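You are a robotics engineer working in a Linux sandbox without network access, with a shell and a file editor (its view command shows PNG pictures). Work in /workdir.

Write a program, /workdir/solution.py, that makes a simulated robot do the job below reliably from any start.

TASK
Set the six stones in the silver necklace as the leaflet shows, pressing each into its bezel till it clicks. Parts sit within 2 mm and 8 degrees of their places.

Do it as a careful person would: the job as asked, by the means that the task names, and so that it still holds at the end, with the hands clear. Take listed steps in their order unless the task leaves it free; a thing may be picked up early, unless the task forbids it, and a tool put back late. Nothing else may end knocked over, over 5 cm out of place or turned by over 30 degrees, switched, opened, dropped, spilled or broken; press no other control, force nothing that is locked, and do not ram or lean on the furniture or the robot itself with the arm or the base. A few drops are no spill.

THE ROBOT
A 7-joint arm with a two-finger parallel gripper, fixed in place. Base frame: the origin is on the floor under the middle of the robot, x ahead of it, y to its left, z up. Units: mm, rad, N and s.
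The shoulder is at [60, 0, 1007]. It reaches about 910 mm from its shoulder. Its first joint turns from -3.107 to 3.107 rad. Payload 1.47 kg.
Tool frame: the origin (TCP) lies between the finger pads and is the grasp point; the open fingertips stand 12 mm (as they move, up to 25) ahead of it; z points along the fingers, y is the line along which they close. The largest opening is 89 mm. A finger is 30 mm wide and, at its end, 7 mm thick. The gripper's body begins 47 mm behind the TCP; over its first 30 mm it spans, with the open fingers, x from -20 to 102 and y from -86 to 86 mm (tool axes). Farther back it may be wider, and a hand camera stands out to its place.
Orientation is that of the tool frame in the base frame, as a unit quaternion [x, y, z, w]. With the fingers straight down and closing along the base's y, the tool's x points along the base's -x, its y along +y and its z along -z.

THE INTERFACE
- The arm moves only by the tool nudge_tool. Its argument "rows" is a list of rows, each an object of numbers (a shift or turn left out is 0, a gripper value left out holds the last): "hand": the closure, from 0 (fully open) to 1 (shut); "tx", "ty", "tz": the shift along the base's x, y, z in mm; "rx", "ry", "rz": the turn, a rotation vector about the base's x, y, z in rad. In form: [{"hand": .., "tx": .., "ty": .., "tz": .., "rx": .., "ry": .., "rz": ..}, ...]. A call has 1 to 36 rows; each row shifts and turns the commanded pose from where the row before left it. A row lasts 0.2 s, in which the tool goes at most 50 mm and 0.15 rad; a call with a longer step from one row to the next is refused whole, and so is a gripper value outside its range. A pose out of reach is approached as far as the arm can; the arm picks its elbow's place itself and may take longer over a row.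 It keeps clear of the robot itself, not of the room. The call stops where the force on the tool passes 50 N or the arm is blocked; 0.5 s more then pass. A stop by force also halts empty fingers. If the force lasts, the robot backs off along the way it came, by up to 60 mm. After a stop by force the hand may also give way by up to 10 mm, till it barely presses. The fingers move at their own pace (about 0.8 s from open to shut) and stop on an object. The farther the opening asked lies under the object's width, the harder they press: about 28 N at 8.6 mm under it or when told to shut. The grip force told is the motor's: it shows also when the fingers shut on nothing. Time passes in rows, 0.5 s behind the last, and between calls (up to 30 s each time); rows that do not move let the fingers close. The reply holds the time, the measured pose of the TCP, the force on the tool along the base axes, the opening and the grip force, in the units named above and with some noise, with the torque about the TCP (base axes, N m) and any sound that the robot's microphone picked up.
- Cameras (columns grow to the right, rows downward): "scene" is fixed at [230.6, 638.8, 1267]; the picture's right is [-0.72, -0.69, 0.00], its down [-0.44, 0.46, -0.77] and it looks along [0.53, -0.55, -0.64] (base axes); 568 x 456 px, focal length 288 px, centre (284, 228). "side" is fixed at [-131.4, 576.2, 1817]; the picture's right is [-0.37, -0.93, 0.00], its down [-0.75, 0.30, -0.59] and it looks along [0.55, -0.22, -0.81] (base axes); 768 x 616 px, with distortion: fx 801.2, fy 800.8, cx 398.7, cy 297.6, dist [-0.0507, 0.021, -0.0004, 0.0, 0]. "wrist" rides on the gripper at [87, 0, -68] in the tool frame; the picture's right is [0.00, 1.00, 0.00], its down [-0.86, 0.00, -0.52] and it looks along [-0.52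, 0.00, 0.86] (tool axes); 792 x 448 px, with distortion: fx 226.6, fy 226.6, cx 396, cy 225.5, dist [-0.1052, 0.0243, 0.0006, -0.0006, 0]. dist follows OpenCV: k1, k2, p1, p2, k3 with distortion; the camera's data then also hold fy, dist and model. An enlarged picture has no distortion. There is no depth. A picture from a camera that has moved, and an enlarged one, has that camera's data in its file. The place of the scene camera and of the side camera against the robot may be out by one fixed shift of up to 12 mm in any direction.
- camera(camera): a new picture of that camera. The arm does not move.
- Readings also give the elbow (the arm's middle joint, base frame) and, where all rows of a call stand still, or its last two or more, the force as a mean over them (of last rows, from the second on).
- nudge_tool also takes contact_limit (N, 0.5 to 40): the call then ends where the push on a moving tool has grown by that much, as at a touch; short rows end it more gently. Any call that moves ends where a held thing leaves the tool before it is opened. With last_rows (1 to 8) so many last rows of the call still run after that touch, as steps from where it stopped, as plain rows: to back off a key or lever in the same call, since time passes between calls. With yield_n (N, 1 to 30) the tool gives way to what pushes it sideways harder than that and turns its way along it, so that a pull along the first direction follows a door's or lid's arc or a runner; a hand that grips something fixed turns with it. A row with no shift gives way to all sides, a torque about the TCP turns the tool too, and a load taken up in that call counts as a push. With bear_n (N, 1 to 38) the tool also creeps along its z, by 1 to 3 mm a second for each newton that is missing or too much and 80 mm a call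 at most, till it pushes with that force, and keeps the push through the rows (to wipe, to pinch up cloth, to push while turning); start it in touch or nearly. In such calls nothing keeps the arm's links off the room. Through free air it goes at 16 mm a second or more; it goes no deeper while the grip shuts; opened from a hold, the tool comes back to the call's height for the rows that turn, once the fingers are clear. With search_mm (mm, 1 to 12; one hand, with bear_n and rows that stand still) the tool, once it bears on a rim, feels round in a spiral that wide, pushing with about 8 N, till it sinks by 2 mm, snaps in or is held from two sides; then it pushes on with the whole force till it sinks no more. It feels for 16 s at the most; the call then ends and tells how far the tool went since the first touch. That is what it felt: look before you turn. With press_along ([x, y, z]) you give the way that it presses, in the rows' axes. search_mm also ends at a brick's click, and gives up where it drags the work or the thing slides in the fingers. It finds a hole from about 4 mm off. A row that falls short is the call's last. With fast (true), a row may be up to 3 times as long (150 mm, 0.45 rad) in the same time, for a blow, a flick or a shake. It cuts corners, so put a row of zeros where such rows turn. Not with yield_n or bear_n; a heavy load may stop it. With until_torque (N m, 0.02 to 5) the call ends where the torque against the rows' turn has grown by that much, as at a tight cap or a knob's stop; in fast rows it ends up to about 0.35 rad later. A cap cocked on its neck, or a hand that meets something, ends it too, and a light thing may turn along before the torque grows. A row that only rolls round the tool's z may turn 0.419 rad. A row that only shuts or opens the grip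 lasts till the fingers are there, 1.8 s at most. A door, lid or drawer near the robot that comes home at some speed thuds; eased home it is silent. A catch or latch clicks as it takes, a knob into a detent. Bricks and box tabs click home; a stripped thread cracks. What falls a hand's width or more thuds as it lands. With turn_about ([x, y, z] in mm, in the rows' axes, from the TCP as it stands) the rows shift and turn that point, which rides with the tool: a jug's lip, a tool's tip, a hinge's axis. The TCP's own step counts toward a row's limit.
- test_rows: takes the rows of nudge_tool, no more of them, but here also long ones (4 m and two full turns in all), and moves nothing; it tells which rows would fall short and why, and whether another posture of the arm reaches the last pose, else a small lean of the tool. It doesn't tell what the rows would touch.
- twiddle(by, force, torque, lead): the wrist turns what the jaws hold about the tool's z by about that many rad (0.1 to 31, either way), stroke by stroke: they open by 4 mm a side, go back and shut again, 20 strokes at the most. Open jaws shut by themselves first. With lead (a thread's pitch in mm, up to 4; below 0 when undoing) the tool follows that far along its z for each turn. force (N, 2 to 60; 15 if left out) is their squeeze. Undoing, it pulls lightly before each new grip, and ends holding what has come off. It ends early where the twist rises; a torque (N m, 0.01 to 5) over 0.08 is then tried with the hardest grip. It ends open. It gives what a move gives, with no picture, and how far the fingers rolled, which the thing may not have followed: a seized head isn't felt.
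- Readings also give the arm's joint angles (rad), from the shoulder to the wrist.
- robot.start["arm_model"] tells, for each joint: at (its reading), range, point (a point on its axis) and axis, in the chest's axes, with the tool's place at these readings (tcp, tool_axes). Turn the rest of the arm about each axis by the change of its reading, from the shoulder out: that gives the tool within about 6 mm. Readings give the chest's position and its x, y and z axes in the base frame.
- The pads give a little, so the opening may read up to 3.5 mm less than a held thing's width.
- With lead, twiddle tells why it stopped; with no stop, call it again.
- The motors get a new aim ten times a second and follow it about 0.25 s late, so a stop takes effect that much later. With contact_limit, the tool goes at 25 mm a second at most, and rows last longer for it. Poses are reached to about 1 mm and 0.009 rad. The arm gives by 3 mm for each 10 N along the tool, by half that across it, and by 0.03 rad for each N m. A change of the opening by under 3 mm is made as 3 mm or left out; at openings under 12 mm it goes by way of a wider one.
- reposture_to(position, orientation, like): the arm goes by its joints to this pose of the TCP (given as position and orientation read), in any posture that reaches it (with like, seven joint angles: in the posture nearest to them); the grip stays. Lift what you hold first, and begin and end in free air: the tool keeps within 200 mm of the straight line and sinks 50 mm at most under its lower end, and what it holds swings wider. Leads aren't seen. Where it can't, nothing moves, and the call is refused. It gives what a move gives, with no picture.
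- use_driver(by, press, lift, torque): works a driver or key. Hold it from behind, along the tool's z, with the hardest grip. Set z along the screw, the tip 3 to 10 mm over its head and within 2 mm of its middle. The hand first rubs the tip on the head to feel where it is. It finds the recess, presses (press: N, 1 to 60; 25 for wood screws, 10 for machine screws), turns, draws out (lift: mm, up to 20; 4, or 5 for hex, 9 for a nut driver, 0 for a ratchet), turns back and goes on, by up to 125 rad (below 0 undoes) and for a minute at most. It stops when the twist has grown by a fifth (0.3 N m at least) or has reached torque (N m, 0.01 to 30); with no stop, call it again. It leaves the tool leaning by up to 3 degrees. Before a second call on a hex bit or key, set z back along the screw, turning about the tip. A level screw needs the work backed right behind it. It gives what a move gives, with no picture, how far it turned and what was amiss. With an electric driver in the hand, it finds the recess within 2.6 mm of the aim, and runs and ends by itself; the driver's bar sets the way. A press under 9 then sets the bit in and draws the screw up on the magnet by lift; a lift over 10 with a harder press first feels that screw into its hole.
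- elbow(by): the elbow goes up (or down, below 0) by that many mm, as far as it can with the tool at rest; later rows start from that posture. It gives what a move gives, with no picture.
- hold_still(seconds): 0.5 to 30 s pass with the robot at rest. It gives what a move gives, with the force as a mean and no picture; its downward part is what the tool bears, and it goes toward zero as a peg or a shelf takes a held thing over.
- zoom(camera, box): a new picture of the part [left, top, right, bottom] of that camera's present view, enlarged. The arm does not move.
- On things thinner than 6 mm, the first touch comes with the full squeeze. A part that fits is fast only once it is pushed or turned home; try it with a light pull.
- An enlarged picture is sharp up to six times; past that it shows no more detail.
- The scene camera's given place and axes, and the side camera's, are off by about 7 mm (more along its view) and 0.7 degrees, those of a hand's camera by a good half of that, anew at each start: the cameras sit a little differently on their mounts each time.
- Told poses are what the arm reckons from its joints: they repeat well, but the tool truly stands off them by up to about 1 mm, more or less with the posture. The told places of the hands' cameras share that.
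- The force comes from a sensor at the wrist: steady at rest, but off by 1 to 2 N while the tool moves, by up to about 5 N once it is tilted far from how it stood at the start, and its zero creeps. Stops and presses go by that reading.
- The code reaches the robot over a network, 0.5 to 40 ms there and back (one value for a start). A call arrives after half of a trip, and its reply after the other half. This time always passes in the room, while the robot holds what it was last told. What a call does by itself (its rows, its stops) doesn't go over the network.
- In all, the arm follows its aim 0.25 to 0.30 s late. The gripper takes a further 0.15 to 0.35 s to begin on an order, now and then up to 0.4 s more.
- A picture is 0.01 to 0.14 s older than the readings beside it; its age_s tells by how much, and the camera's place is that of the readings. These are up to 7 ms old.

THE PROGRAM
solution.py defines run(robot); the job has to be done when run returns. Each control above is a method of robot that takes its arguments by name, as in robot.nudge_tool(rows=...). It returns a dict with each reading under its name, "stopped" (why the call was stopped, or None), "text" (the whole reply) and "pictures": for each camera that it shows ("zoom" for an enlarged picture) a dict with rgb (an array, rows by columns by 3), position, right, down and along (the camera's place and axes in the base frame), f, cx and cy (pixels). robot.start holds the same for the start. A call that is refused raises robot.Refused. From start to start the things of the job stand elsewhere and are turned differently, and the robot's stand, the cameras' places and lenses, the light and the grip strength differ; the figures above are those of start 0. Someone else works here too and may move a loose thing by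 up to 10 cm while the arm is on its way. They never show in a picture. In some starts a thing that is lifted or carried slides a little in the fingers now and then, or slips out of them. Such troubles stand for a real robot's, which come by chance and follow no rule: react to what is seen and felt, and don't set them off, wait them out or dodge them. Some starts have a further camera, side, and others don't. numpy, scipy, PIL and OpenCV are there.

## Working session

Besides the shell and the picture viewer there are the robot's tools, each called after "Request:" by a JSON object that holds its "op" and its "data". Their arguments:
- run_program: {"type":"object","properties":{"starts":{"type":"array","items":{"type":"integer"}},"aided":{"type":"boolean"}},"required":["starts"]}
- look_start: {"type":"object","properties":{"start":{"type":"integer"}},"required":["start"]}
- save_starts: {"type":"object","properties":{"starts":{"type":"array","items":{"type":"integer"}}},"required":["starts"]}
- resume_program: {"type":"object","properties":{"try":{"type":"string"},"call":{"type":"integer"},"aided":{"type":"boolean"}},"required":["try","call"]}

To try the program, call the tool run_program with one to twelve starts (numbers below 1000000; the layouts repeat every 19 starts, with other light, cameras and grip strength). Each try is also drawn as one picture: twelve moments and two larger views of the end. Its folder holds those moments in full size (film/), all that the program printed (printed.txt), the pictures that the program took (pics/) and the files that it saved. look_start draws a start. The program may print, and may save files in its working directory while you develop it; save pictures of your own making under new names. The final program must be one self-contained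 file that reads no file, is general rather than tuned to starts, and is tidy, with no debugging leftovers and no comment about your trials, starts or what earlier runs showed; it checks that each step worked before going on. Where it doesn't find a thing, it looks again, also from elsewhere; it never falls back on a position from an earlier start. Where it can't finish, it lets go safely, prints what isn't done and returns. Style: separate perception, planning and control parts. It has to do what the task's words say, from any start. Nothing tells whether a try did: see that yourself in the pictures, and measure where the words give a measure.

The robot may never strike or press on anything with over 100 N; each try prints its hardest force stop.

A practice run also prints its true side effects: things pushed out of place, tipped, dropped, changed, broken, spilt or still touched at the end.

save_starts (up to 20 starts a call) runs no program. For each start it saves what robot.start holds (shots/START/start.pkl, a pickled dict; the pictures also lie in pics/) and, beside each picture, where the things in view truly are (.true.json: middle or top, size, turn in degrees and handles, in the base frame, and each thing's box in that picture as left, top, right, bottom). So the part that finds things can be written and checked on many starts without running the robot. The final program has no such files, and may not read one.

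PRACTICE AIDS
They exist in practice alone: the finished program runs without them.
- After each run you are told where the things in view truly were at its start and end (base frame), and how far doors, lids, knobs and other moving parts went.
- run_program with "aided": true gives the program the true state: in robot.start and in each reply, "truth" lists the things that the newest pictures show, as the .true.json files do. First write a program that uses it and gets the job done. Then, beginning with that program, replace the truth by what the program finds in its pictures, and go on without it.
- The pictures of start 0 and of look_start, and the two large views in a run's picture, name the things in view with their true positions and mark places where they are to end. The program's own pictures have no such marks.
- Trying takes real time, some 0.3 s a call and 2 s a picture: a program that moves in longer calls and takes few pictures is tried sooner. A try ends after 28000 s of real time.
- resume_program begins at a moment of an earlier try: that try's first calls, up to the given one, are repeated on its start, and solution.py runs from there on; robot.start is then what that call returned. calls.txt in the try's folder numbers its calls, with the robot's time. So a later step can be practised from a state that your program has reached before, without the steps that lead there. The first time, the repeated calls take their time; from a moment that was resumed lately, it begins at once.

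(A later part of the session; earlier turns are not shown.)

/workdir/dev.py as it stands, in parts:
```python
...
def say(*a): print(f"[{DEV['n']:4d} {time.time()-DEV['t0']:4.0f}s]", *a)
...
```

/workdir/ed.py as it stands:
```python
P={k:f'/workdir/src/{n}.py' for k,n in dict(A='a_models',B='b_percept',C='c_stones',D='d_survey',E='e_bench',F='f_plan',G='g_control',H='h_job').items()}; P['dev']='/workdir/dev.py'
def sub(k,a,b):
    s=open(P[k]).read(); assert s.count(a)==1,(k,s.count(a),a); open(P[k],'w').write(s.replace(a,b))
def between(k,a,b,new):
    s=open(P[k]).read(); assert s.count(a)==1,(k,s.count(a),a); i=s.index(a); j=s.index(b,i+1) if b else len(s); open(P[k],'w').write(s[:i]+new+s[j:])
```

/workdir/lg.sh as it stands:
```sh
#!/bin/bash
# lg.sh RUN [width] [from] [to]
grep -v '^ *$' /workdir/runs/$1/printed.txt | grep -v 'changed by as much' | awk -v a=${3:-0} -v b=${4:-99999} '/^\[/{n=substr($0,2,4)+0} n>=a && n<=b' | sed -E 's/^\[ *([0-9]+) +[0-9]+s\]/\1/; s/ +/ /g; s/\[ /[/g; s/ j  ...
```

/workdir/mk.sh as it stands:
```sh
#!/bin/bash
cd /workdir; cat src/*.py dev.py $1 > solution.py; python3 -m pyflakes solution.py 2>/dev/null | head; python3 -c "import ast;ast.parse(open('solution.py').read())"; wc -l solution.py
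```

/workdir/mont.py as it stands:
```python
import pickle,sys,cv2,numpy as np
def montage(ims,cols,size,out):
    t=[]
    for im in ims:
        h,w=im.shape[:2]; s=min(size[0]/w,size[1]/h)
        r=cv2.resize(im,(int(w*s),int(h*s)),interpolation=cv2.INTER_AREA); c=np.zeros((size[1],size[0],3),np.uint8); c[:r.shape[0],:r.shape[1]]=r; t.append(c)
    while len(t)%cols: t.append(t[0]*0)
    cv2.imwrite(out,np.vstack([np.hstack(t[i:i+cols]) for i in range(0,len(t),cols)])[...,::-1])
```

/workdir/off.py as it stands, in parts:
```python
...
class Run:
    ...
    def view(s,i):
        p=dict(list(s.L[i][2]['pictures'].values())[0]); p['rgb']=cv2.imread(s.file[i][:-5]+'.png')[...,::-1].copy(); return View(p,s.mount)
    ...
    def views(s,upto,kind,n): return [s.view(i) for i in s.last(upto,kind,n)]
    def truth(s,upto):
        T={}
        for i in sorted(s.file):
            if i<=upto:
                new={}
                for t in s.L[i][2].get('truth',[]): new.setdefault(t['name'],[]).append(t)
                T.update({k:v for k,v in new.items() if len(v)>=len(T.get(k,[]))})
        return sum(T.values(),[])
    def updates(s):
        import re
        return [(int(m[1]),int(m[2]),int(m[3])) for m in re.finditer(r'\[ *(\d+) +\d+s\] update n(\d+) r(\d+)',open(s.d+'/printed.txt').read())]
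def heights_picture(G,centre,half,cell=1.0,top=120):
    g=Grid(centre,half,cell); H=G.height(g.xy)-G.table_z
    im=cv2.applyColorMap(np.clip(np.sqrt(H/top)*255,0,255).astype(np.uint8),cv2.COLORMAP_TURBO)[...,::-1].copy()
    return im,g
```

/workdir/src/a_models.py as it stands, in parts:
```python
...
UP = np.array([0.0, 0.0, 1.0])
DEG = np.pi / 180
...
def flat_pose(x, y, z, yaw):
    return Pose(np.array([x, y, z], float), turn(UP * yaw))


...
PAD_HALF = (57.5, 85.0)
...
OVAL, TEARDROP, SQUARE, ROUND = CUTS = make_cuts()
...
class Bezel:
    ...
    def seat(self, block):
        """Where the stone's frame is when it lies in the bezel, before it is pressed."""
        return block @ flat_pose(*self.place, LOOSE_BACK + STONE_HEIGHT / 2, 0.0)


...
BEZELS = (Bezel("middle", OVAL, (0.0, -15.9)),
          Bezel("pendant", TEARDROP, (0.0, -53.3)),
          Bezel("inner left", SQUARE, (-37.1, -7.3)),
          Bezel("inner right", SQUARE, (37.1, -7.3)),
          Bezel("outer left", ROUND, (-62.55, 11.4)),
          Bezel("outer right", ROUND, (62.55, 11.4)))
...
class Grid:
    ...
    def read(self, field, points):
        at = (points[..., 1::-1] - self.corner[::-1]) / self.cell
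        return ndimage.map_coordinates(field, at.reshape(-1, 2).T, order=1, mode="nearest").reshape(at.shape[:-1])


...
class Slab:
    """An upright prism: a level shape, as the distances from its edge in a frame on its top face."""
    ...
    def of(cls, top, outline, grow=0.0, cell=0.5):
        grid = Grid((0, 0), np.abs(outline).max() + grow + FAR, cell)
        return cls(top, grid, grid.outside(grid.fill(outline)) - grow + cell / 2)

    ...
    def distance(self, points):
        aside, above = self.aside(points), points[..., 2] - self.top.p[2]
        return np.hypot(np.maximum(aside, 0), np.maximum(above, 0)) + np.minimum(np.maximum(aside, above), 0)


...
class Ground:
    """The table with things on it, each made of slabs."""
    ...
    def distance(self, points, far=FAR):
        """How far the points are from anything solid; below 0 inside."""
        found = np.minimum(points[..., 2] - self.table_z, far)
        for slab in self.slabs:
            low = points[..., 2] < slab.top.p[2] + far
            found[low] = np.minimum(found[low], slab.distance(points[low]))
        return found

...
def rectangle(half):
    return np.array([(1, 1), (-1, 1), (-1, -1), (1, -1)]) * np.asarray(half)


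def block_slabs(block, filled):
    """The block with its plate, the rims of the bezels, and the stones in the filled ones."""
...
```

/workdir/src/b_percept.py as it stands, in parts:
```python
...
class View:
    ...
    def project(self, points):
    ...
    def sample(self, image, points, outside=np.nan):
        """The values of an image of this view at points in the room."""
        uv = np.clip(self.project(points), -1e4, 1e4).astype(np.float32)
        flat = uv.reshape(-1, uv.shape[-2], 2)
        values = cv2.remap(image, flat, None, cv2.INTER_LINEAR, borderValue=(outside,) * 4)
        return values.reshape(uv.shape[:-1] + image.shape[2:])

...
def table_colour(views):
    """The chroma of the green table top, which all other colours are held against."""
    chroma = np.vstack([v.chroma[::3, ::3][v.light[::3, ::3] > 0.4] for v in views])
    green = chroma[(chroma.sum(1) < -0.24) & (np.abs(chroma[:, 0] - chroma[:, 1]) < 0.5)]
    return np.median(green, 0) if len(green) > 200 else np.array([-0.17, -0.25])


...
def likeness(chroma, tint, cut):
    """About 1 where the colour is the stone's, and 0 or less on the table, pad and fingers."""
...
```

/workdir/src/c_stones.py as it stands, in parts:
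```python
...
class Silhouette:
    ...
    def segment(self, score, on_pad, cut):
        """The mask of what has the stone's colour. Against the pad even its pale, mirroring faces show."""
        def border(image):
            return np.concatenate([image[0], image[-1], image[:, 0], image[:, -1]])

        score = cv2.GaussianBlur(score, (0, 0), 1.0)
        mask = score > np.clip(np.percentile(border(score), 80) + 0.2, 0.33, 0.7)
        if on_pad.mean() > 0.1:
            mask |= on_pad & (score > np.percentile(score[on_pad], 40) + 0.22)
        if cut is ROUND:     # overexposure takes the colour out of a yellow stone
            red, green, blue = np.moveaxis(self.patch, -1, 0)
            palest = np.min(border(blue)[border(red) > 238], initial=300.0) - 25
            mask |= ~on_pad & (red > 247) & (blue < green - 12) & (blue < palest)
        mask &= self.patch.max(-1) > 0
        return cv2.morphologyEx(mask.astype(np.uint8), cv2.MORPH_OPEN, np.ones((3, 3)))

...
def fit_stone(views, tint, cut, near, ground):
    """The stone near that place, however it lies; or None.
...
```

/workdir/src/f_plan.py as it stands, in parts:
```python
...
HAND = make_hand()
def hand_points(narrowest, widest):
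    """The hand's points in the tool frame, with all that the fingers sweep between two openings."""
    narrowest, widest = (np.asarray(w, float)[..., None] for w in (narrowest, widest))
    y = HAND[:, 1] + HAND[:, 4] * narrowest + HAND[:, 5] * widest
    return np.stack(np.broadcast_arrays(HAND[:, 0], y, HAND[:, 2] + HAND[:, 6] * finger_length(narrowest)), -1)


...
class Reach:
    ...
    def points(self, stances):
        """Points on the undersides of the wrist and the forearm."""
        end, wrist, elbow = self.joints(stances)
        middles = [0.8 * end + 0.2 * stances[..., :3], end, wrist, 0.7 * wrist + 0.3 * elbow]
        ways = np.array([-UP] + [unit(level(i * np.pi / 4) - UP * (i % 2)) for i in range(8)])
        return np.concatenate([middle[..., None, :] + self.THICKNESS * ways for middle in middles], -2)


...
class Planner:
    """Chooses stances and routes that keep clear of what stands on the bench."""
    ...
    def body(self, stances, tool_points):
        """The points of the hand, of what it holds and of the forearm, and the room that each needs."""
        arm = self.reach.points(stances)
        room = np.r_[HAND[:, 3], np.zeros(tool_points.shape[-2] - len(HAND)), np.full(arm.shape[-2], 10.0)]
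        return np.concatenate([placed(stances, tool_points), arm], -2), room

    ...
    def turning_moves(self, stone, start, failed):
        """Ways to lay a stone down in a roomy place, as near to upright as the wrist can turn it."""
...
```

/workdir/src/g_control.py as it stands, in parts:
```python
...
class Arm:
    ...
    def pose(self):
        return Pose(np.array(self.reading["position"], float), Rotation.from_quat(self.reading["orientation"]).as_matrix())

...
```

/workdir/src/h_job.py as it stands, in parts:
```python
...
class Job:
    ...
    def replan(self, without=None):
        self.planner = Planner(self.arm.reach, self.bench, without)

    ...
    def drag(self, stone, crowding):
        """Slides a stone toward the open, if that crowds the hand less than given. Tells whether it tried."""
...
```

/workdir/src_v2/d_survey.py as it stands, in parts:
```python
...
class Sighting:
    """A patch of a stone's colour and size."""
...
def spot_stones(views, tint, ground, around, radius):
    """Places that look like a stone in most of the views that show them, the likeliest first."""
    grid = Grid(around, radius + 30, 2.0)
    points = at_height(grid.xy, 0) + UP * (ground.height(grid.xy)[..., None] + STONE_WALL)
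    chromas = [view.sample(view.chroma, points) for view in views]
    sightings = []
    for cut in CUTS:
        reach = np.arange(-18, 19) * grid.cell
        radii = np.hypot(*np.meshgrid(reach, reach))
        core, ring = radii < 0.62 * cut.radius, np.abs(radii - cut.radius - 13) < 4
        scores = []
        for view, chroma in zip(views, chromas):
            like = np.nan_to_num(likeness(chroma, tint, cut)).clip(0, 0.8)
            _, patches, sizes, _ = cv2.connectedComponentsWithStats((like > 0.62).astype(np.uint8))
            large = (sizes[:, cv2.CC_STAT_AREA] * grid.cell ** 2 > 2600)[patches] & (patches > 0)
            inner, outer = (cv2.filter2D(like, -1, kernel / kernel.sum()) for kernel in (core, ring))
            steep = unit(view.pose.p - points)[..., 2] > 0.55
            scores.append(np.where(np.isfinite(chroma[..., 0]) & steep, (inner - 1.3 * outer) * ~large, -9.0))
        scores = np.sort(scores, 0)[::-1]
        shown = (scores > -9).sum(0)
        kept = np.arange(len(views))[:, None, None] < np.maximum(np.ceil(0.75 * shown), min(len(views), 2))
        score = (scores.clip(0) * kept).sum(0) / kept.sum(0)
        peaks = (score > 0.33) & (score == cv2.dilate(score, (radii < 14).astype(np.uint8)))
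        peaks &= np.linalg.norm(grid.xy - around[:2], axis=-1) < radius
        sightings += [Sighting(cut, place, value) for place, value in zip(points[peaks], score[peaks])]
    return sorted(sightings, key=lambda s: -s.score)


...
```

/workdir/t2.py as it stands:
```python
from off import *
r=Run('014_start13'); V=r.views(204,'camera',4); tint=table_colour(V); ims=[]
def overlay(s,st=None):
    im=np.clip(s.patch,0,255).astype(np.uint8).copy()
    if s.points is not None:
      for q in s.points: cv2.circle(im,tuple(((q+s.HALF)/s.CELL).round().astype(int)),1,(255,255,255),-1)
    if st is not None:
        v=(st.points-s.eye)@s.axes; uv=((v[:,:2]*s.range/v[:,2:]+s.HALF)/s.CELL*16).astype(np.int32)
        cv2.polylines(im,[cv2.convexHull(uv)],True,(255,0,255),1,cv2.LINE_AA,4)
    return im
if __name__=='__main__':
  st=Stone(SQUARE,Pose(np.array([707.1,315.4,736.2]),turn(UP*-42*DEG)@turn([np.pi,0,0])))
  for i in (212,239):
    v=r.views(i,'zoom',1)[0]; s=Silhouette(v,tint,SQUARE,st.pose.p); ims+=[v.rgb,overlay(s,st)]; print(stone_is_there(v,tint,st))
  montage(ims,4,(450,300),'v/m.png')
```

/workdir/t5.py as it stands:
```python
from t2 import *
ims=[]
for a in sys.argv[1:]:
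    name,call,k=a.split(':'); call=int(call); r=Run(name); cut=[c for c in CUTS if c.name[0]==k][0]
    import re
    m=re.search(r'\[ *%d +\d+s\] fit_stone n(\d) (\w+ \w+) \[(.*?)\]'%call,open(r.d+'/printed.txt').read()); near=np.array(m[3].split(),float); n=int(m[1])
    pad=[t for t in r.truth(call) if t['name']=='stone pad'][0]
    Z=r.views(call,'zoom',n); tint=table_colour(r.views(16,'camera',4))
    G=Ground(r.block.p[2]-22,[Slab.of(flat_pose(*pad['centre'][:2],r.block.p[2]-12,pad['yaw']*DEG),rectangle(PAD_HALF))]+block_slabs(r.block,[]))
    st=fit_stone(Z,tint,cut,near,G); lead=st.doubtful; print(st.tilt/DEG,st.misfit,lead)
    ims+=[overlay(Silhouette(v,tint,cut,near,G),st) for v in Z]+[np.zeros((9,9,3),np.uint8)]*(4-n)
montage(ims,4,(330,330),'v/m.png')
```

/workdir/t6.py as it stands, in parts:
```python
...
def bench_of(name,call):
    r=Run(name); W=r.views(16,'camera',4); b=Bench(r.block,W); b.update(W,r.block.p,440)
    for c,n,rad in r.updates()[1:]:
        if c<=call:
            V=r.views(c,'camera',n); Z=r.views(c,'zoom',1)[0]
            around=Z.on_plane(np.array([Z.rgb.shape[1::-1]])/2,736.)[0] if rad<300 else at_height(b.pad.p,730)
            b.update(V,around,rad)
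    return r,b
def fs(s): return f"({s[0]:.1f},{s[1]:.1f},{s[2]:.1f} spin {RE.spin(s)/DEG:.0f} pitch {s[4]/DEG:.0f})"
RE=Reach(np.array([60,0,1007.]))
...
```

```bash
cd /workdir && ./lg.sh 017_start15 200 215 330 | grep -E 'update|fit_stone|no longer|press' ; python3 t5.py 017_start15:278:y 017_start15:303:y 017_start15:232:y 2>&1 | tail -3
```

```text
220 update n4 r200 pad [474. 284.] y(98,409)0.56 y(114,605)0.37 y(430,395)0.60 y(464,287)0.41 
220 fit_stone n4 yellow round [426.92 396.26 736.55] tilt 0 yaw 15.9 misfit 0.20 lead 9 | truth d=[0.92 1.26 0.55] tilt 0 yaw 172.0 
242 press outer left HOME=True {} ========= 
260 update n4 r200 pad [474. 284.] y(464,287)0.41 y(100,409)0.64 
260 fit_stone n4 yellow round [103.66 412.05 738.19] tilt 100 yaw 89.4 misfit 1.13 lead 1 
278 update n4 r200 pad [474. 284.] y(100,409)0.64 y(466,283)0.57 b(498,173)0.36 
278 fit_stone n4 yellow round [463.25 281.52 746.55] tilt 0 yaw 33.3 misfit 0.31 lead 9 | truth d=[0.25 0.52 0.55] tilt 0 yaw -170.0 
yellow round: the stone is no longer where it was
303 update n4 r200 pad [474. 284.] y(100,409)0.64 y(466,283)0.53 b(508,169)0.35 r(594,239)0.34 
303 fit_stone n4 yellow round [463.09 281.59 746.55] tilt 0 yaw -44.7 misfit 0.32 lead 9 | truth d=[0.09 0.59 0.55] tilt 0 yaw -170.0 
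324 press outer right HOME=True {} ========= 
    m=re.search(r'\[ *%d +\d+s\] fit_stone n(\d) (\w+ \w+) \[(.*?)\]'%call,open(r.d+'/printed.txt').read()); near=np.array(m[3].split(),float); n=int(m[1])
                                                                                                                           ~^^^
TypeError: 'NoneType' object is not subscriptable
```

```bash
cd /workdir && python3 t5.py 017_start15:278:y 017_start15:303:y 017_start15:220:y 2>&1 | tail -3
```

```text
0.00014182154283206872 0.28688130122484284 False
6.168477666131652e-05 0.2635860598004846 False
3.3936831226167035e-05 0.20221911361574288 False
```

View /workdir/v/m.png

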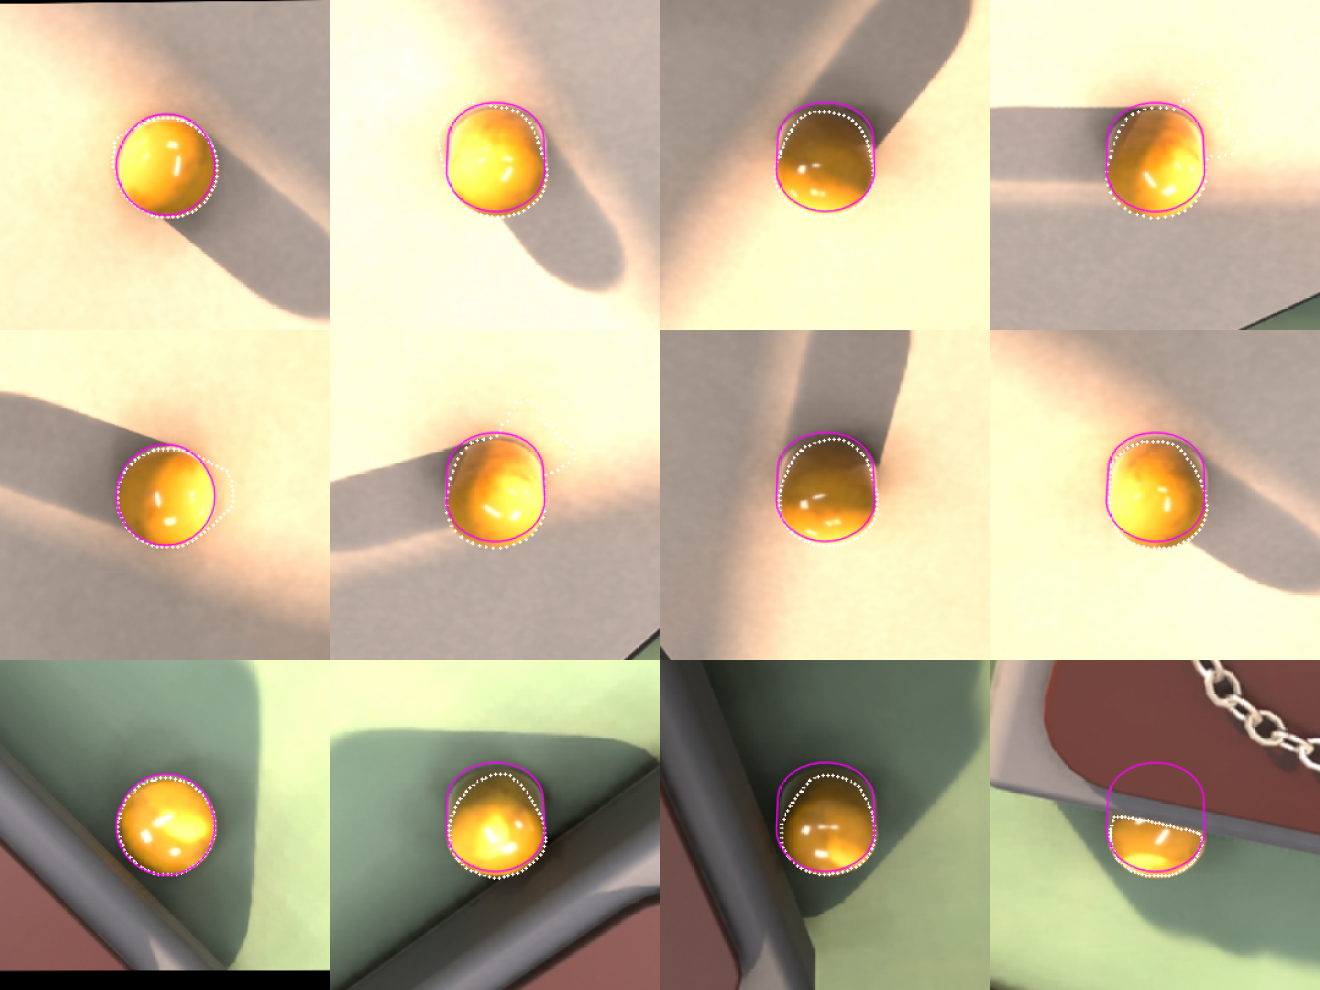

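```bash
cd /workdir && cat > t11.py <<'E'
from off import *
def scores(name,calls):
    r=Run(name); tint=table_colour(r.views(16,'camera',4))
    for c,n,rad in r.updates():
        if calls and c not in calls: continue
        T=r.truth(c); pad=[t for t in T if t['name']=='stone pad'][0]
        G=Ground(r.block.p[2]-22,[Slab.of(flat_pose(*pad['centre'][:2],r.block.p[2]-12,pad['yaw']*DEG),rectangle(PAD_HALF))]+block_slabs(r.block,[]))
        S=spot_stones(r.views(c,'camera',n),tint,G,np.array(pad['centre'],float),300)
        true=lambda s:any(t['name'].startswith(s.cut.name) and np.hypot(*(s.place-t['centre'])[:2])<12 for t in T)
        print(name,c,' '.join(f"{s.cut.name[0]}{s.score:.2f}" for s in S if true(s)),'| false',' '.join(f"{s.cut.name[0]}{s.score:.2f}" for s in S if not true(s)))
for a in sys.argv[1:]:
    n=a.split(':'); scores(n[0],[int(k) for k in n[1:]])
E
./lg.sh 017_start15 20 | grep update | tr '\n' ' '; echo; python3 t11.py 017_start15:16:42:60:220:278
cat > e16.py <<'E'
from ed import *
sub('C',"            mask |= ~on_pad & (red > 247) & (blue < green - 12) & (blue < palest)\n","            mask = np.where(on_pad, mask & (blue < 170), mask | (red > 247) & (blue < green - 12) & (blue < palest))\n")
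sub('C',"        if cut is ROUND:     # overexposure takes the colour out of a yellow stone\n","        if cut is ROUND:     # overexposure takes the colour out of a yellow stone, and turns the pad yellow\n")
sub('D',"""    chromas = [view.sample(view.chroma, points) for view in views]
""","""    chromas = [view.sample(view.chroma, points) for view in views]
    washed_out = [view.sample(view.smooth, points, 0.0).min(-1) > 170 for view in views]
""")
sub('D',"""        for view, chroma in zip(views, chromas):
            like = np.nan_to_num(likeness(chroma, tint, cut)).clip(0, 0.8)
""","""        for view, chroma, pale in zip(views, chromas, washed_out):
            like = np.nan_to_num(likeness(chroma, tint, cut)).clip(0, 0.8)
""")
sub('D',"inner, outer = (cv2.filter2D(like, -1, kernel / kernel.sum()) for kernel in (core, ring))","inner, outer = cv2.filter2D(like, -1, core / core.sum()), cv2.filter2D(like * ~pale, -1, ring / ring.sum())")
E
python3 e16.py;  python3 t11.py 017_start15:16:42:60:220:278; python3 t5.py 017_start15:278:y 017_start15:303:y 016_start3:577:y
```

```text
16 update n4 r440 pa 42 update n4 r330 pa 60 update n4 r200 pa 100 update n4 r200 p 140 update n4 r200 p 180 update n4 r200 p 220 update n4 r200 p 260 update n4 r200 p 278 update n4 r200 p 303 update n4 r200 p 
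017_start15 16 g0.68 g0.66 b0.61 y0.60 y0.57 r0.48 | false 
017_start15 42 g0.73 g0.62 r0.60 b0.59 y0.56 y0.48 r0.41 | false 
017_start15 60 g0.70 r0.65 y0.64 y0.62 b0.60 g0.54 | false 
017_start15 220 b0.68 g0.64 g0.62 y0.60 r0.45 y0.41 | false 
017_start15 278 b0.72 g0.59 y0.56 y0.51 r0.48 | false b0.36
017_start15 16 b0.76 g0.68 g0.66 y0.60 y0.57 r0.48 | false 
017_start15 42 g0.73 b0.72 g0.62 r0.61 y0.56 y0.48 r0.41 | false 
017_start15 60 b0.75 g0.70 r0.65 y0.64 y0.62 g0.54 | false 
017_start15 220 b0.74 g0.64 g0.62 y0.60 r0.45 y0.41 | false 
017_start15 278 b0.74 g0.59 y0.56 y0.51 r0.48 | false b0.36
0.00015451887837919574 0.19677946591771003 False
9.06810509519015e-05 0.20531006638587215 False
5.334548275147515e-05 0.0629751667860363 False
```

```bash
cd /workdir && cat > exp2.py <<'E'

_adv = Job.advance
def adv(s, stone):
    if s.progress.drags == 0:
        s.replan(stone); say('FORCE DRAG from', stone.pose.p)
        if s.drag(stone, np.inf): return
    return _adv(s, stone)
Job.advance = adv
_press = Job.press
def press(s, bezel, **k):
    _press(s, bezel, **k)
    if bezel in (BEZELS[0], BEZELS[4]) and bezel in s.bench.filled:
        say('PRETEND NOT HOME'); s.bench.filled.remove(bezel); s.bench.sightings.append(Sighting(bezel.cut, bezel.seat(s.bench.block).p, 1.0)); s.replan()
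Job.press = press
E
./mk.sh exp2.py
```

```text
1965 solution.py
```

Request:
{"op": "run_program", "data": {"starts": [14,6], "aided": true}}

```text
start 14: the program ran to its end; ended at 2518 s after 1531 calls; force stops 0; side effects: none; picture: runs/018_start14/film.png
truly, at the start (base frame, mm): setting block middle [438.0, 464.0, 744.0], turned -16.0 degrees; blue oval stone middle [678.0, 315.0, 742.0], turned 170.0 degrees; red teardrop stone middle [589.0, 383.0, 746.0], turned 126.0 degrees; green square stone middle [656.0, 254.0, 736.0], turned 172.0 degrees; yellow round stone middle [591.0, 190.0, 738.0], turned -134.0 degrees; green square stone middle [566.0, 243.0, 746.0], turned -39.0 degrees; yellow round stone middle [497.0, 295.0, 736.0], turned 77.0 degrees; yellow duster middle [218.0, 517.0, 742.0], its own corners [[257.0, 621.0, 739.0], [285.0, 554.0, 737.0], [208.0, 409.0, 731.0], [101.0, 496.0, 731.0]], 40% lying open; stone pad middle [601.0, 313.0, 735.0], turned -33.0 degrees; pink flannel middle [376.0, 697.0, 749.0], its own corners [[385.0, 679.0, 731.0], [461.0, 656.0, 731.0], [449.0, 703.0, 749.0], [279.0, 685.0, 731.0]], 23% lying open; polish bottle middle [644.0, 162.0, 769.0], turned -45.0 degrees
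truly, at the end (base frame, mm): setting block middle [438.0, 464.0, 744.0], turned -16.0 degrees; blue oval stone middle [434.0, 449.0, 760.0], turned 164.0 degrees; red teardrop stone middle [424.0, 413.0, 760.0], turned -15.0 degrees; green square stone middle [471.0, 447.0, 760.0], turned 74.0 degrees; yellow round stone middle [351.0, 340.0, 736.0], turned -171.0 degrees; green square stone middle [400.0, 467.0, 760.0], turned -15.0 degrees; yellow round stone middle [381.0, 492.0, 760.0], turned 123.0 degrees; stone pad middle [553.0, 301.0, 735.0], turned -36.0 degrees; yellow duster middle [218.0, 517.0, 742.0], its own corners [[257.0, 621.0, 739.0], [285.0, 554.0, 737.0], [208.0, 409.0, 731.0], [101.0, 496.0, 731.0]], 40% lying open; polish bottle middle [644.0, 162.0, 769.0], turned -45.0 degrees; pink flannel middle [376.0, 697.0, 749.0], its own corners [[385.0, 679.0, 731.0], [461.0, 656.0, 731.0], [449.0, 703.0, 749.0], [279.0, 685.0, 731.0]], 23% lying open; rouge stick middle [694.0, 211.0, 762.0], turned -45.0 degrees; dusting brush middle [743.0, 261.0, 773.0], turned -45.0 degrees; necklace leaflet middle [707.0, 567.0, 863.0], turned -53.0 degrees

start 6: the program ran to its end; ended at 2672 s after 1586 calls; force stops 3, the hardest at 50 N; side effects: none; picture: runs/018_start6/film.png
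truly, at the start (base frame, mm): setting block middle [554.0, 47.0, 744.0], turned 25.0 degrees; blue oval stone middle [603.0, -235.0, 736.0], turned 175.0 degrees; red teardrop stone middle [608.0, -120.0, 736.0], turned 12.0 degrees; green square stone middle [596.0, -172.0, 736.0], turned 52.0 degrees; yellow round stone middle [475.0, -174.0, 746.0], turned -24.0 degrees; green square stone middle [435.0, -270.0, 739.0], turned 165.0 degrees; yellow round stone middle [473.0, -98.0, 736.0], turned -153.0 degrees; polish bottle middle [420.0, -291.0, 769.0], turned -90.0 degrees; rouge stick middle [490.0, -291.0, 762.0], turned -90.0 degrees; stone pad middle [482.0, -171.0, 735.0], turned -89.0 degrees; dusting brush middle [560.0, -291.0, 773.0], turned -90.0 degrees; care kit tray middle [489.0, -428.0, 744.0], turned -90.0 degrees
truly, at the end (base frame, mm): setting block middle [555.0, 47.0, 744.0], turned 25.0 degrees; blue oval stone middle [561.0, 33.0, 760.0], turned -155.0 degrees; red teardrop stone middle [577.0, -1.0, 760.0], turned 25.0 degrees; green square stone middle [524.0, 25.0, 760.0], turned 26.0 degrees; yellow round stone middle [655.0, -57.0, 736.0], turned 21.0 degrees; green square stone middle [591.0, 56.0, 760.0], turned 116.0 degrees; yellow round stone middle [494.0, 31.0, 760.0], turned -151.0 degrees; necklace leaflet middle [815.0, -73.0, 863.0], turned -89.0 degrees; stone pad middle [482.0, -171.0, 735.0], turned -89.0 degrees; dusting brush middle [560.0, -291.0, 773.0], turned -90.0 degrees; rouge stick middle [490.0, -291.0, 762.0], turned -90.0 degrees; polish bottle middle [427.0, -299.0, 769.0], turned -98.0 degrees; pink flannel middle [609.0, 277.0, 749.0], its own corners [[602.0, 258.0, 731.0], [640.0, 188.0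, 731.0], [664.0, 230.0, 749.0], [531.0, 338.0, 731.0]], 23% lying open; care kit tray middle [489.0, -428.0, 744.0], turned -90.0 degrees; yellow duster middle [370.0, 262.0, 742.0], its own corners [[471.0, 308.0, 739.0], [443.0, 241.0, 737.0], [286.0, 193.0, 731.0], [272.0, 329.0, 731.0]], 40% lying open
```

```bash
cd /workdir; for s in 14 6; do echo "== $s"; ./lg.sh 018_start$s 150 | grep -E 'FORCE|PRETEND|slide|drag |tug|fit_stone|press|force|^[a-z]' | grep -v grasp | sed -E 's/ yaw .*truth d=\[[^]]*\]//' | head -64; done
```

```text
== 14
60 fit_stone n4 blue oval [677.84 313.44 743.21] tilt 28 tilt 27 yaw 170.0 
60 FORCE DRAG from [677.84 313.44 743.21]
67 slide [0. -40.] at (679.2,274.4,772.9 spin 123 pitch 0) F [-0.2, 0.3, 0.0] 
68 drag True crowding inf now (678.7,274.4,792.8 spin 123 pitch 0) 
86 fit_stone n4 blue oval [679.98 304.84 741.13] tilt 21 tilt 20 yaw -158.0 
118 fit_stone n4 blue oval [590.76 299.35 746. ] tilt 0 tilt 0 yaw 167.0 
140 press middle HOME=True {} ========= 
140 PRETEND NOT HOME
158 fit_stone n4 blue oval [433.86 447.33 761.42] tilt 12 tilt 0 yaw 164.0 
168 press middle HOME=True {'seen': True} ========= 
168 PRETEND NOT HOME
186 fit_stone n4 blue oval [434.14 447.96 761. ] tilt 7 tilt 0 yaw 164.0 
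204 fit_stone n4 blue oval [433.92 448.36 761.11] tilt 9 tilt 0 yaw 164.0 
213 tug False F [-0.7, 0.0, 0.0] 
234 fit_stone n4 red teardrop [589.04 380.43 746. ] tilt 0 tilt 0 yaw 126.0 
234 FORCE DRAG from [589.04 380.43 746. ]
241 slide [-34.64 -20. ] at (555.6,360.8,777.0 spin -60 pitch 0) F [1.2, 0.8, 5.0] 
242 drag True crowding inf now (554.2,359.8,793.4 spin -60 pitch -0) 
260 fit_stone n4 red teardrop [558.65 362.83 746. ] tilt 0 tilt 0 yaw 127.0 
292 fit_stone n4 red teardrop [577.92 299.32 746. ] tilt 0 tilt 0 yaw -60.0 
314 press pendant HOME=True {} ========= 
332 fit_stone n4 green square [540.42 223.14 746. ] tilt 0 tilt 0 yaw -37.0 
332 FORCE DRAG from [540.42 223.14 746. ]
339 slide [-38.64 10.35] at (502.6,233.5,775.4 spin -123 pitch 0) F [0.5, -0.2, 2.9] 
340 drag True crowding inf now (502.4,234.5,794.9 spin -123 pitch 0) 
358 fit_stone n4 green square [513.96 231.9 746. ] tilt 0 tilt 0 yaw -39.0 
391 fit_stone n4 green square [543.59 285.57 746. ] tilt 0 tilt 0 yaw -15.0 
412 press inner left HOME=True {} ========= 
430 fit_stone n4 green square [656.29 252.37 736. ] tilt 0 tilt 0 yaw 172.0 
430 FORCE DRAG from [656.29 252.37 736. ]
437 slide [-34.64 20. ] at (651.7,254.4,767.0 spin 119 pitch -0) F [-0.4, 0.8, 0.9] 
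438 drag True crowding inf now (652.0,254.6,786.9 spin 119 pitch -0) 
456 fit_stone n4 green square [654.66 253.69 736. ] tilt 0 tilt 0 yaw 171.0 
479 press inner right HOME=True {} ========= 
497 fit_stone n4 yellow round [477.48 305.85 736. ] tilt 0 tilt 0 yaw 65.0 
497 FORCE DRAG from [477.48 305.85 736. ]
504 slide [-34.64 20. ] at (442.9,326.1,764.6 spin 116 pitch 0) F [-0.2, 0.0, -0.4] 
505 drag True crowding inf now (442.9,326.4,784.8 spin 116 pitch 0) 
523 fit_stone n4 yellow round [475.02 308.13 736. ] tilt 0 tilt 0 yaw 66.0 
547 press outer left HOME=True {} ========= 
547 PRETEND NOT HOME
565 fit_stone n4 yellow round [381.58 490.26 761.3 ] tilt 17 tilt 0 yaw 76.0 
597 fit_stone n4 yellow round [352.17 333.86 736. ] tilt 0 tilt 0 yaw 117.0 
618 press outer left HOME=True {} ========= 
618 PRETEND NOT HOME
636 fit_stone n4 yellow round [381.36 489.79 761.65] tilt 24 tilt 0 yaw 126.0 
654 fit_stone n4 yellow round [591.58 188.13 737.86] tilt 87 tilt 90 yaw -134.0 
686 fit_stone n4 yellow round [534.96 284.6 746. ] tilt 0 tilt 0 yaw -137.0 
725 fit_stone n4 yellow round [351.55 339.27 736. ] tilt 0 tilt 0 yaw -149.0 
764 fit_stone n4 yellow round [351.76 339.18 736. ] tilt 0 tilt 0 yaw -135.0 
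806 fit_stone n4 yellow round [352.43 338.31 736. ] tilt 0 tilt 0 yaw 30.0 
845 fit_stone n4 yellow round [352.37 338.52 736. ] tilt 0 tilt 0 yaw 7.0 
884 fit_stone n4 yellow round [350.81 338.84 736. ] tilt 0 tilt 0 yaw 12.0 
923 fit_stone n4 yellow round [351.48 339.48 736. ] tilt 0 tilt 0 yaw -3.0 
962 fit_stone n4 yellow round [351.89 338.46 736. ] tilt 0 tilt 0 yaw 10.0 
1001 fit_stone n4 yellow round [351.81 338.57 736. ] tilt 0 tilt 0 yaw -31.0 
1040 fit_stone n4 yellow round [352.32 339.32 736. ] tilt 0 tilt 0 yaw -41.0 
1079 fit_stone n4 yellow round [351.6 338.72 736. ] tilt 0 tilt 0 yaw -59.0 
1118 fit_stone n4 yellow round [351.05 338.73 736. ] tilt 0 tilt 0 yaw -76.0 
1157 fit_stone n4 yellow round [351.45 338.93 736. ] tilt 0 tilt 0 yaw -81.0 
1196 fit_stone n4 yellow round [350.98 339.31 736. ] tilt 0 tilt 0 yaw -90.0 
1235 fit_stone n4 yellow round [351.81 338.37 736. ] tilt 0 tilt 0 yaw -127.0 
1274 fit_stone n4 yellow round [351.6 339.21 736. ] tilt 0 tilt 0 yaw -104.0 
1313 fit_stone n4 yellow round [351.77 339.24 736. ] tilt 0 tilt 0 yaw -144.0 
== 6
60 fit_stone n4 blue oval [602.74 -234.84 736.2 ] tilt 0 tilt 0 yaw 175.0 
60 FORCE DRAG from [602.74 -234.84 736.2 ]
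67 slide [-20. 34.64] at (582.8,-200.6,765.6 spin -107 pitch -0) F [0.3, 0.3, 0.2] 
68 drag True crowding inf now (582.5,-200.7,785.2 spin -107 pitch -0) 
86 fit_stone n4 blue oval [598.49 -227.23 736.2 ] tilt 0 tilt 0 yaw 175.0 
107 press middle HOME=True {} ========= 
107 PRETEND NOT HOME
125 fit_stone n4 blue oval [561.25 32.7 761.46] tilt 11 tilt 0 yaw -155.0 
135 press middle HOME=True {'seen': True} ========= 
135 PRETEND NOT HOME
153 fit_stone n4 blue oval [560.48 33.39 761.09] tilt 2 tilt 0 yaw -155.0 
162 tug False F [0.3, -1.1, 0.6] 
183 fit_stone n4 red teardrop [607.74 -119.53 736.2 ] tilt 0 tilt 0 yaw 12.0 
183 FORCE DRAG from [607.74 -119.53 736.2 ]
190 slide [-34.64 20. ] at (572.9,-99.3,765.1 spin -122 pitch 0) F [0.3, -0.5, 0.2] 
191 drag True crowding inf now (572.9,-98.6,785.1 spin -122 pitch 0) 
209 fit_stone n4 red teardrop [601.02 -115.28 736.2 ] tilt 0 tilt 0 yaw 12.0 
230 press pendant HOME=True {} ========= 
248 fit_stone n4 green square [685.88 -140.73 736.23] tilt 179 tilt 180 yaw 47.0 
248 FORCE DRAG from [685.88 -140.73 736.23]
255 slide [-38.64 10.35] at (649.9,-132.9,769.1 spin -35 pitch 24) F [0.4, 0.2, 0.2] 
256 drag True crowding inf now (649.9,-132.7,788.9 spin -35 pitch 24) 
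274 fit_stone n4 green square [688.27 -141.85 736.22] tilt 178 tilt 180 yaw 46.0 
306 fit_stone n4 green square [622.68 -178.04 738.73] tilt 90 tilt 90 yaw -8.0 
338 fit_stone n4 green square [631.15 -178.04 736.2 ] tilt 0 tilt 0 yaw -45.0 
360 press inner left HOME=True {} ========= 
378 fit_stone n4 green square [434.42 -269.05 738.81] tilt 89 tilt 90 yaw 165.0 
378 FORCE DRAG from [434.42 -269.05 738.81]
378 drag False crowding inf now (360.2,-262.6,856.3 spin -145 pitch -0) 
379 drag False crowding 3.66 now (360.2,-262.6,856.3 spin -145 pitch -0) 
383 ~ nudge_tool heard None stop stopped in row 7: the force on the tool passed its limit at 50 N (the readings are from after the stop); the commande
green square: a move was cut short (stopped in row 7: the force on the tool passed its limit at 50 N (the readings are from after the stop); the comma
403 fit_stone n4 green square [434.16 -269.16 738.74] tilt 90 tilt 90 yaw 165.0 
403 FORCE DRAG from [434.16 -269.16 738.74]
403 drag False crowding inf now (351.7,-138.8,856.9 spin -111 pitch 0) 
404 drag False crowding 2.48 now (351.7,-138.8,856.9 spin -111 pitch 0) 
407 ~ nudge_tool heard None stop stopped in row 36: the force on the tool passed its limit at 50 N (the readings are from after the stop); the command
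green square: a move was cut short (stopped in row 36: the force on the tool passed its limit at 50 N (the readings are from after the stop); the comm
427 fit_stone n4 green square [434.35 -269.39 738.73] tilt 90 tilt 90 yaw 165.0 
427 FORCE DRAG from [434.35 -269.39 738.73]
427 drag False crowding inf now (329.5,-155.6,856.1 spin -96 pitch -0) 
428 drag False crowding 2.32 now (329.5,-155.6,856.1 spin -96 pitch -0) 
431 ~ nudge_tool heard None stop stopped in row 35: the force on the tool passed its limit at 50 N (the readings are from after the stop); the command
green square: a move was cut short (stopped in row 35: the force on the tool passed its limit at 50 N (the readings are from after the stop); the comm
451 fit_stone n4 green square [434.47 -269.19 738.84] tilt 88 tilt 90 yaw 165.0 
451 FORCE DRAG from [434.47 -269.19 738.84]
451 drag False crowding inf now (359.0,-263.6,857.1 spin -144 pitch -0) 
452 drag False crowding 3.63 now (359.0,-263.6,857.1 spin -144 pitch -0) 
483 fit_stone n4 green square [625.54 -201.43 736.2 ] tilt 0 tilt 0 yaw 135.0 
483 FORCE DRAG from [625.54 -201.43 736.2 ]
490 slide [-34.64 20. ] at (605.7,-189.6,765.4 spin 99 pitch 0) F [-0.7, -0.3, 2.5] 
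491 drag True crowding inf now (606.7,-190.3,783.7 spin 99 pitch 0) 
509 fit_stone n4 green square [616.09 -195.31 736.2 ] tilt 0 tilt 0 yaw 136.0 
531 press inner right HOME=True {} ========= 
549 fit_stone n4 yellow round [472.45 -97.2 736.2 ] tilt 0 tilt 0 yaw -153.0 
549 FORCE DRAG from [472.45 -97.2 736.2 ]
556 slide [38.64 -10.35] at (489.2,-101.9,766.9 spin 120 pitch -0) F [0.5, -0.9, 3.1] 
557 drag True crowding inf now (489.0,-102.0,784.8 spin 120 pitch -0) 
575 fit_stone n4 yellow round [486.42 -100.66 736.2 ] tilt 0 tilt 0 yaw -152.0 
597 press outer left HOME=True {} ========= 
597 PRETEND NOT HOME
615 fit_stone n4 yellow round [494.24 31.46 762.26] tilt 39 tilt 0 yaw -150.0 
633 fit_stone n4 yellow round [475.03 -173.8 746.2 ] tilt 0 tilt 0 yaw -24.0 
672 fit_stone n4 yellow round [649.47 -67.08 736.2 ] tilt 0 tilt 0 yaw 9.0 
```

```bash
cd /workdir && ./lg.sh 018_start6 230 378 465 | grep -E 'choose|stop|lower|grasp|moves'; python3 - <<'E'
from off import *
r=Run('018_start6')
for i in (383,407,431):
    n,k,rep=r.L[i]; print(i,n,len(k.get('rows',[])),rep['position'],rep['wrist_force'],rep['torque'],rep['gripper_width']); print(rep['stopped'][:420])
E
./lg.sh 016_start6 200 240 250 | grep choose
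```

```text
378 turning_moves 2 costs [5.38 5.4 ] 
379 choose cost 5.38/4.2 grip (433.4,-256.9,758.6 spin 126 pitch -12) w 19.4/31.4 held [-7.85 0.65 21.86] -> (634.8,-104.5,759.2 spin 85 pitch 55) tilt 26 fall -2.5 
383 ~ nudge_tool heard None stop stopped in row 7: the force on the tool passed its limit at 50 N (the readings are from after the stop); the commanded pose is now
green square: a move was cut short (stopped in row 7: the force on the tool passed its limit at 50 N (the readings are from after the stop); the commanded pose is now the measured one)
403 turning_moves 2 costs [4.25 4.28] 
404 choose cost 4.25/3.0 grip (433.5,-257.1,758.5 spin 125 pitch -12) w 19.5/31.5 held [-7.64 0.65 21.88] -> (640.3,-117.3,759.2 spin 86 pitch 55) tilt 27 fall -2.5 
407 ~ nudge_tool heard None stop stopped in row 36: the force on the tool passed its limit at 50 N (the readings are from after the stop); the commanded pose is no
green square: a move was cut short (stopped in row 36: the force on the tool passed its limit at 50 N (the readings are from after the stop); the commanded pose is now the measured one)
427 turning_moves 2 costs [4.08 4.11] 
428 choose cost 4.08/2.8 grip (433.7,-257.4,758.6 spin 125 pitch -12) w 19.5/31.5 held [-7.57 0.65 21.88] -> (640.3,-117.3,759.2 spin 86 pitch 55) tilt 28 fall -2.5 
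431 ~ nudge_tool heard None stop stopped in row 35: the force on the tool passed its limit at 50 N (the readings are from after the stop); the commanded pose is no
green square: a move was cut short (stopped in row 35: the force on the tool passed its limit at 50 N (the readings are from after the stop); the commanded pose is now the measured one)
451 turning_moves 3 costs [4.84 4.96 5.03] 
452 choose cost 4.84/4.1 grip (437.3,-257.5,758.5 spin -69 pitch 55) w 17.9/29.9 held [-9.26 0. 21.11] -> (626.4,-213.9,757.9 spin -69 pitch -12) tilt 21 fall 0.1 
457 lower short 0.17 off [0.23 -0.46] 
459 grasp want 17.9 got 18.0 force 24.6 
462 lower short 0.13 off [0.08 0.17] STOP 
383 nudge_tool 7 [434.1, -256.4, 805.6] [0.8, -0.2, 0.5] [0.04, 0.13, -0.03] 31.2
stopped in row 7: the force on the tool passed its limit at 50 N (the readings are from after the stop); the commanded pose is now the measured one
407 nudge_tool 36 [431.6, -258.8, 805.7] [0.3, 0.7, 0.3] [-0.08, 0.09, -0.02] 31.2
stopped in row 36: the force on the tool passed its limit at 50 N (the readings are from after the stop); the commanded pose is now the measured one
431 nudge_tool 35 [435.6, -258.4, 805.6] [0.5, -0.8, 0.5] [0.14, 0.08, -0.02] 31.2
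stopped in row 35: the force on the tool passed its limit at 50 N (the readings are from after the stop); the commanded pose is now the measured one
243 choose cost 4.45 grip (437.8,-255.2,758.8 spin 111 pitch -12) w 17.9/29.9 held [-9.86 0. 22.48] -> (626.4,-183.0,755.7 spin -72 pitch 66) tilt 10 fall -2.0 
```

```bash
cd /workdir && cat > t12.py <<'E'
from t6 import *
import re
D={'polish bottle':(16,78),'rouge stick':(11,64),'dusting brush':(13.5,86)}
ims=[]
for a in sys.argv[1:]:
    name,call,k=a.split(':'); call=int(call); r,b=bench_of(name,call); cut=[c for c in CUTS if c.name[0]==k][0]
    m=re.search(r'\[ *%d +\d+s\] fit_stone n(\d) (\w+ \w+) \[(.*?)\]'%call,open(r.d+'/printed.txt').read()); near=np.array(m[3].split(),float); n=int(m[1])
    st=fit_stone(r.views(call,'zoom',n),b.tint,cut,near,b.ground); P=Planner(RE,b,st); start=np.r_[near+UP*150,0.5,0]
    T=[t for t in r.truth(call) if t['name'] in D]
    true=Ground(-1e4,[Slab.of(flat_pose(*t['centre'][:2],730+D[t['name']][1],0),ROUND.outline/8*D[t['name']][0]) for t in T])
    ms=P.turning_moves(st,start,[])
    for m in ms[:5]:
        g=m.grip; pts,room=P.body(g.stance,hand_points(g.width,g.opening)); d=true.distance(pts); e=P.tall.distance(pts)-room
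        print('%.2f/%.1f'%(m.cost,m.crowding),fs(g.stance),'true gap %.1f'%d.min(),HAND[d.argmin(),:4],'model %.1f'%e.min(),HAND[e.argmin(),:4])
    im,g=heights_picture(P.everything,st.pose.p,70,0.3)
    for t in T: cv2.circle(im,tuple(int(v) for v in (np.array(t['centre'][:2])-g.corner)/.3),int(D[t['name']][0]/.3),(255,255,255),1)
    cv2.polylines(im,[((cv2.convexHull(st.points[:,:2].astype(np.float32))-g.corner)/.3).astype(np.int32)],True,(255,0,255)); ims.append(im[::-1])
    for v in r.views(call,'camera',n)[:2]:
        u=v.project(near).astype(int); ims.append(v.rgb[max(u[1]-70,0):u[1]+70,max(u[0]-70,0):u[0]+70])
montage(ims,3,(420,420),'v/m.png')
E
python3 t12.py 018_start6:378:g 018_start6:427:g
```

```text
5.31/4.2 (433.4,-256.9,758.6 spin 126 pitch -12) true gap -1.3 [-15.   -3.5   0.    0. ] model -4.3 [-20.  -3. -10.   3.]
5.43/4.2 (433.4,-256.9,758.6 spin -54 pitch 12) true gap -1.3 [15.   3.5  0.   0. ] model -4.3 [ 20.   3. -10.   3.]
4.95/3.9 (433.7,-259.4,758.9 spin 125 pitch -12) true gap -1.9 [-15.   0.   0.   0.] model -4.1 [-15.   0.   0.   0.]
5.09/3.9 (433.7,-259.4,758.9 spin -55 pitch 12) true gap -1.9 [15.  0.  0.  0.] model -4.1 [15.  0.  0.  0.]
```

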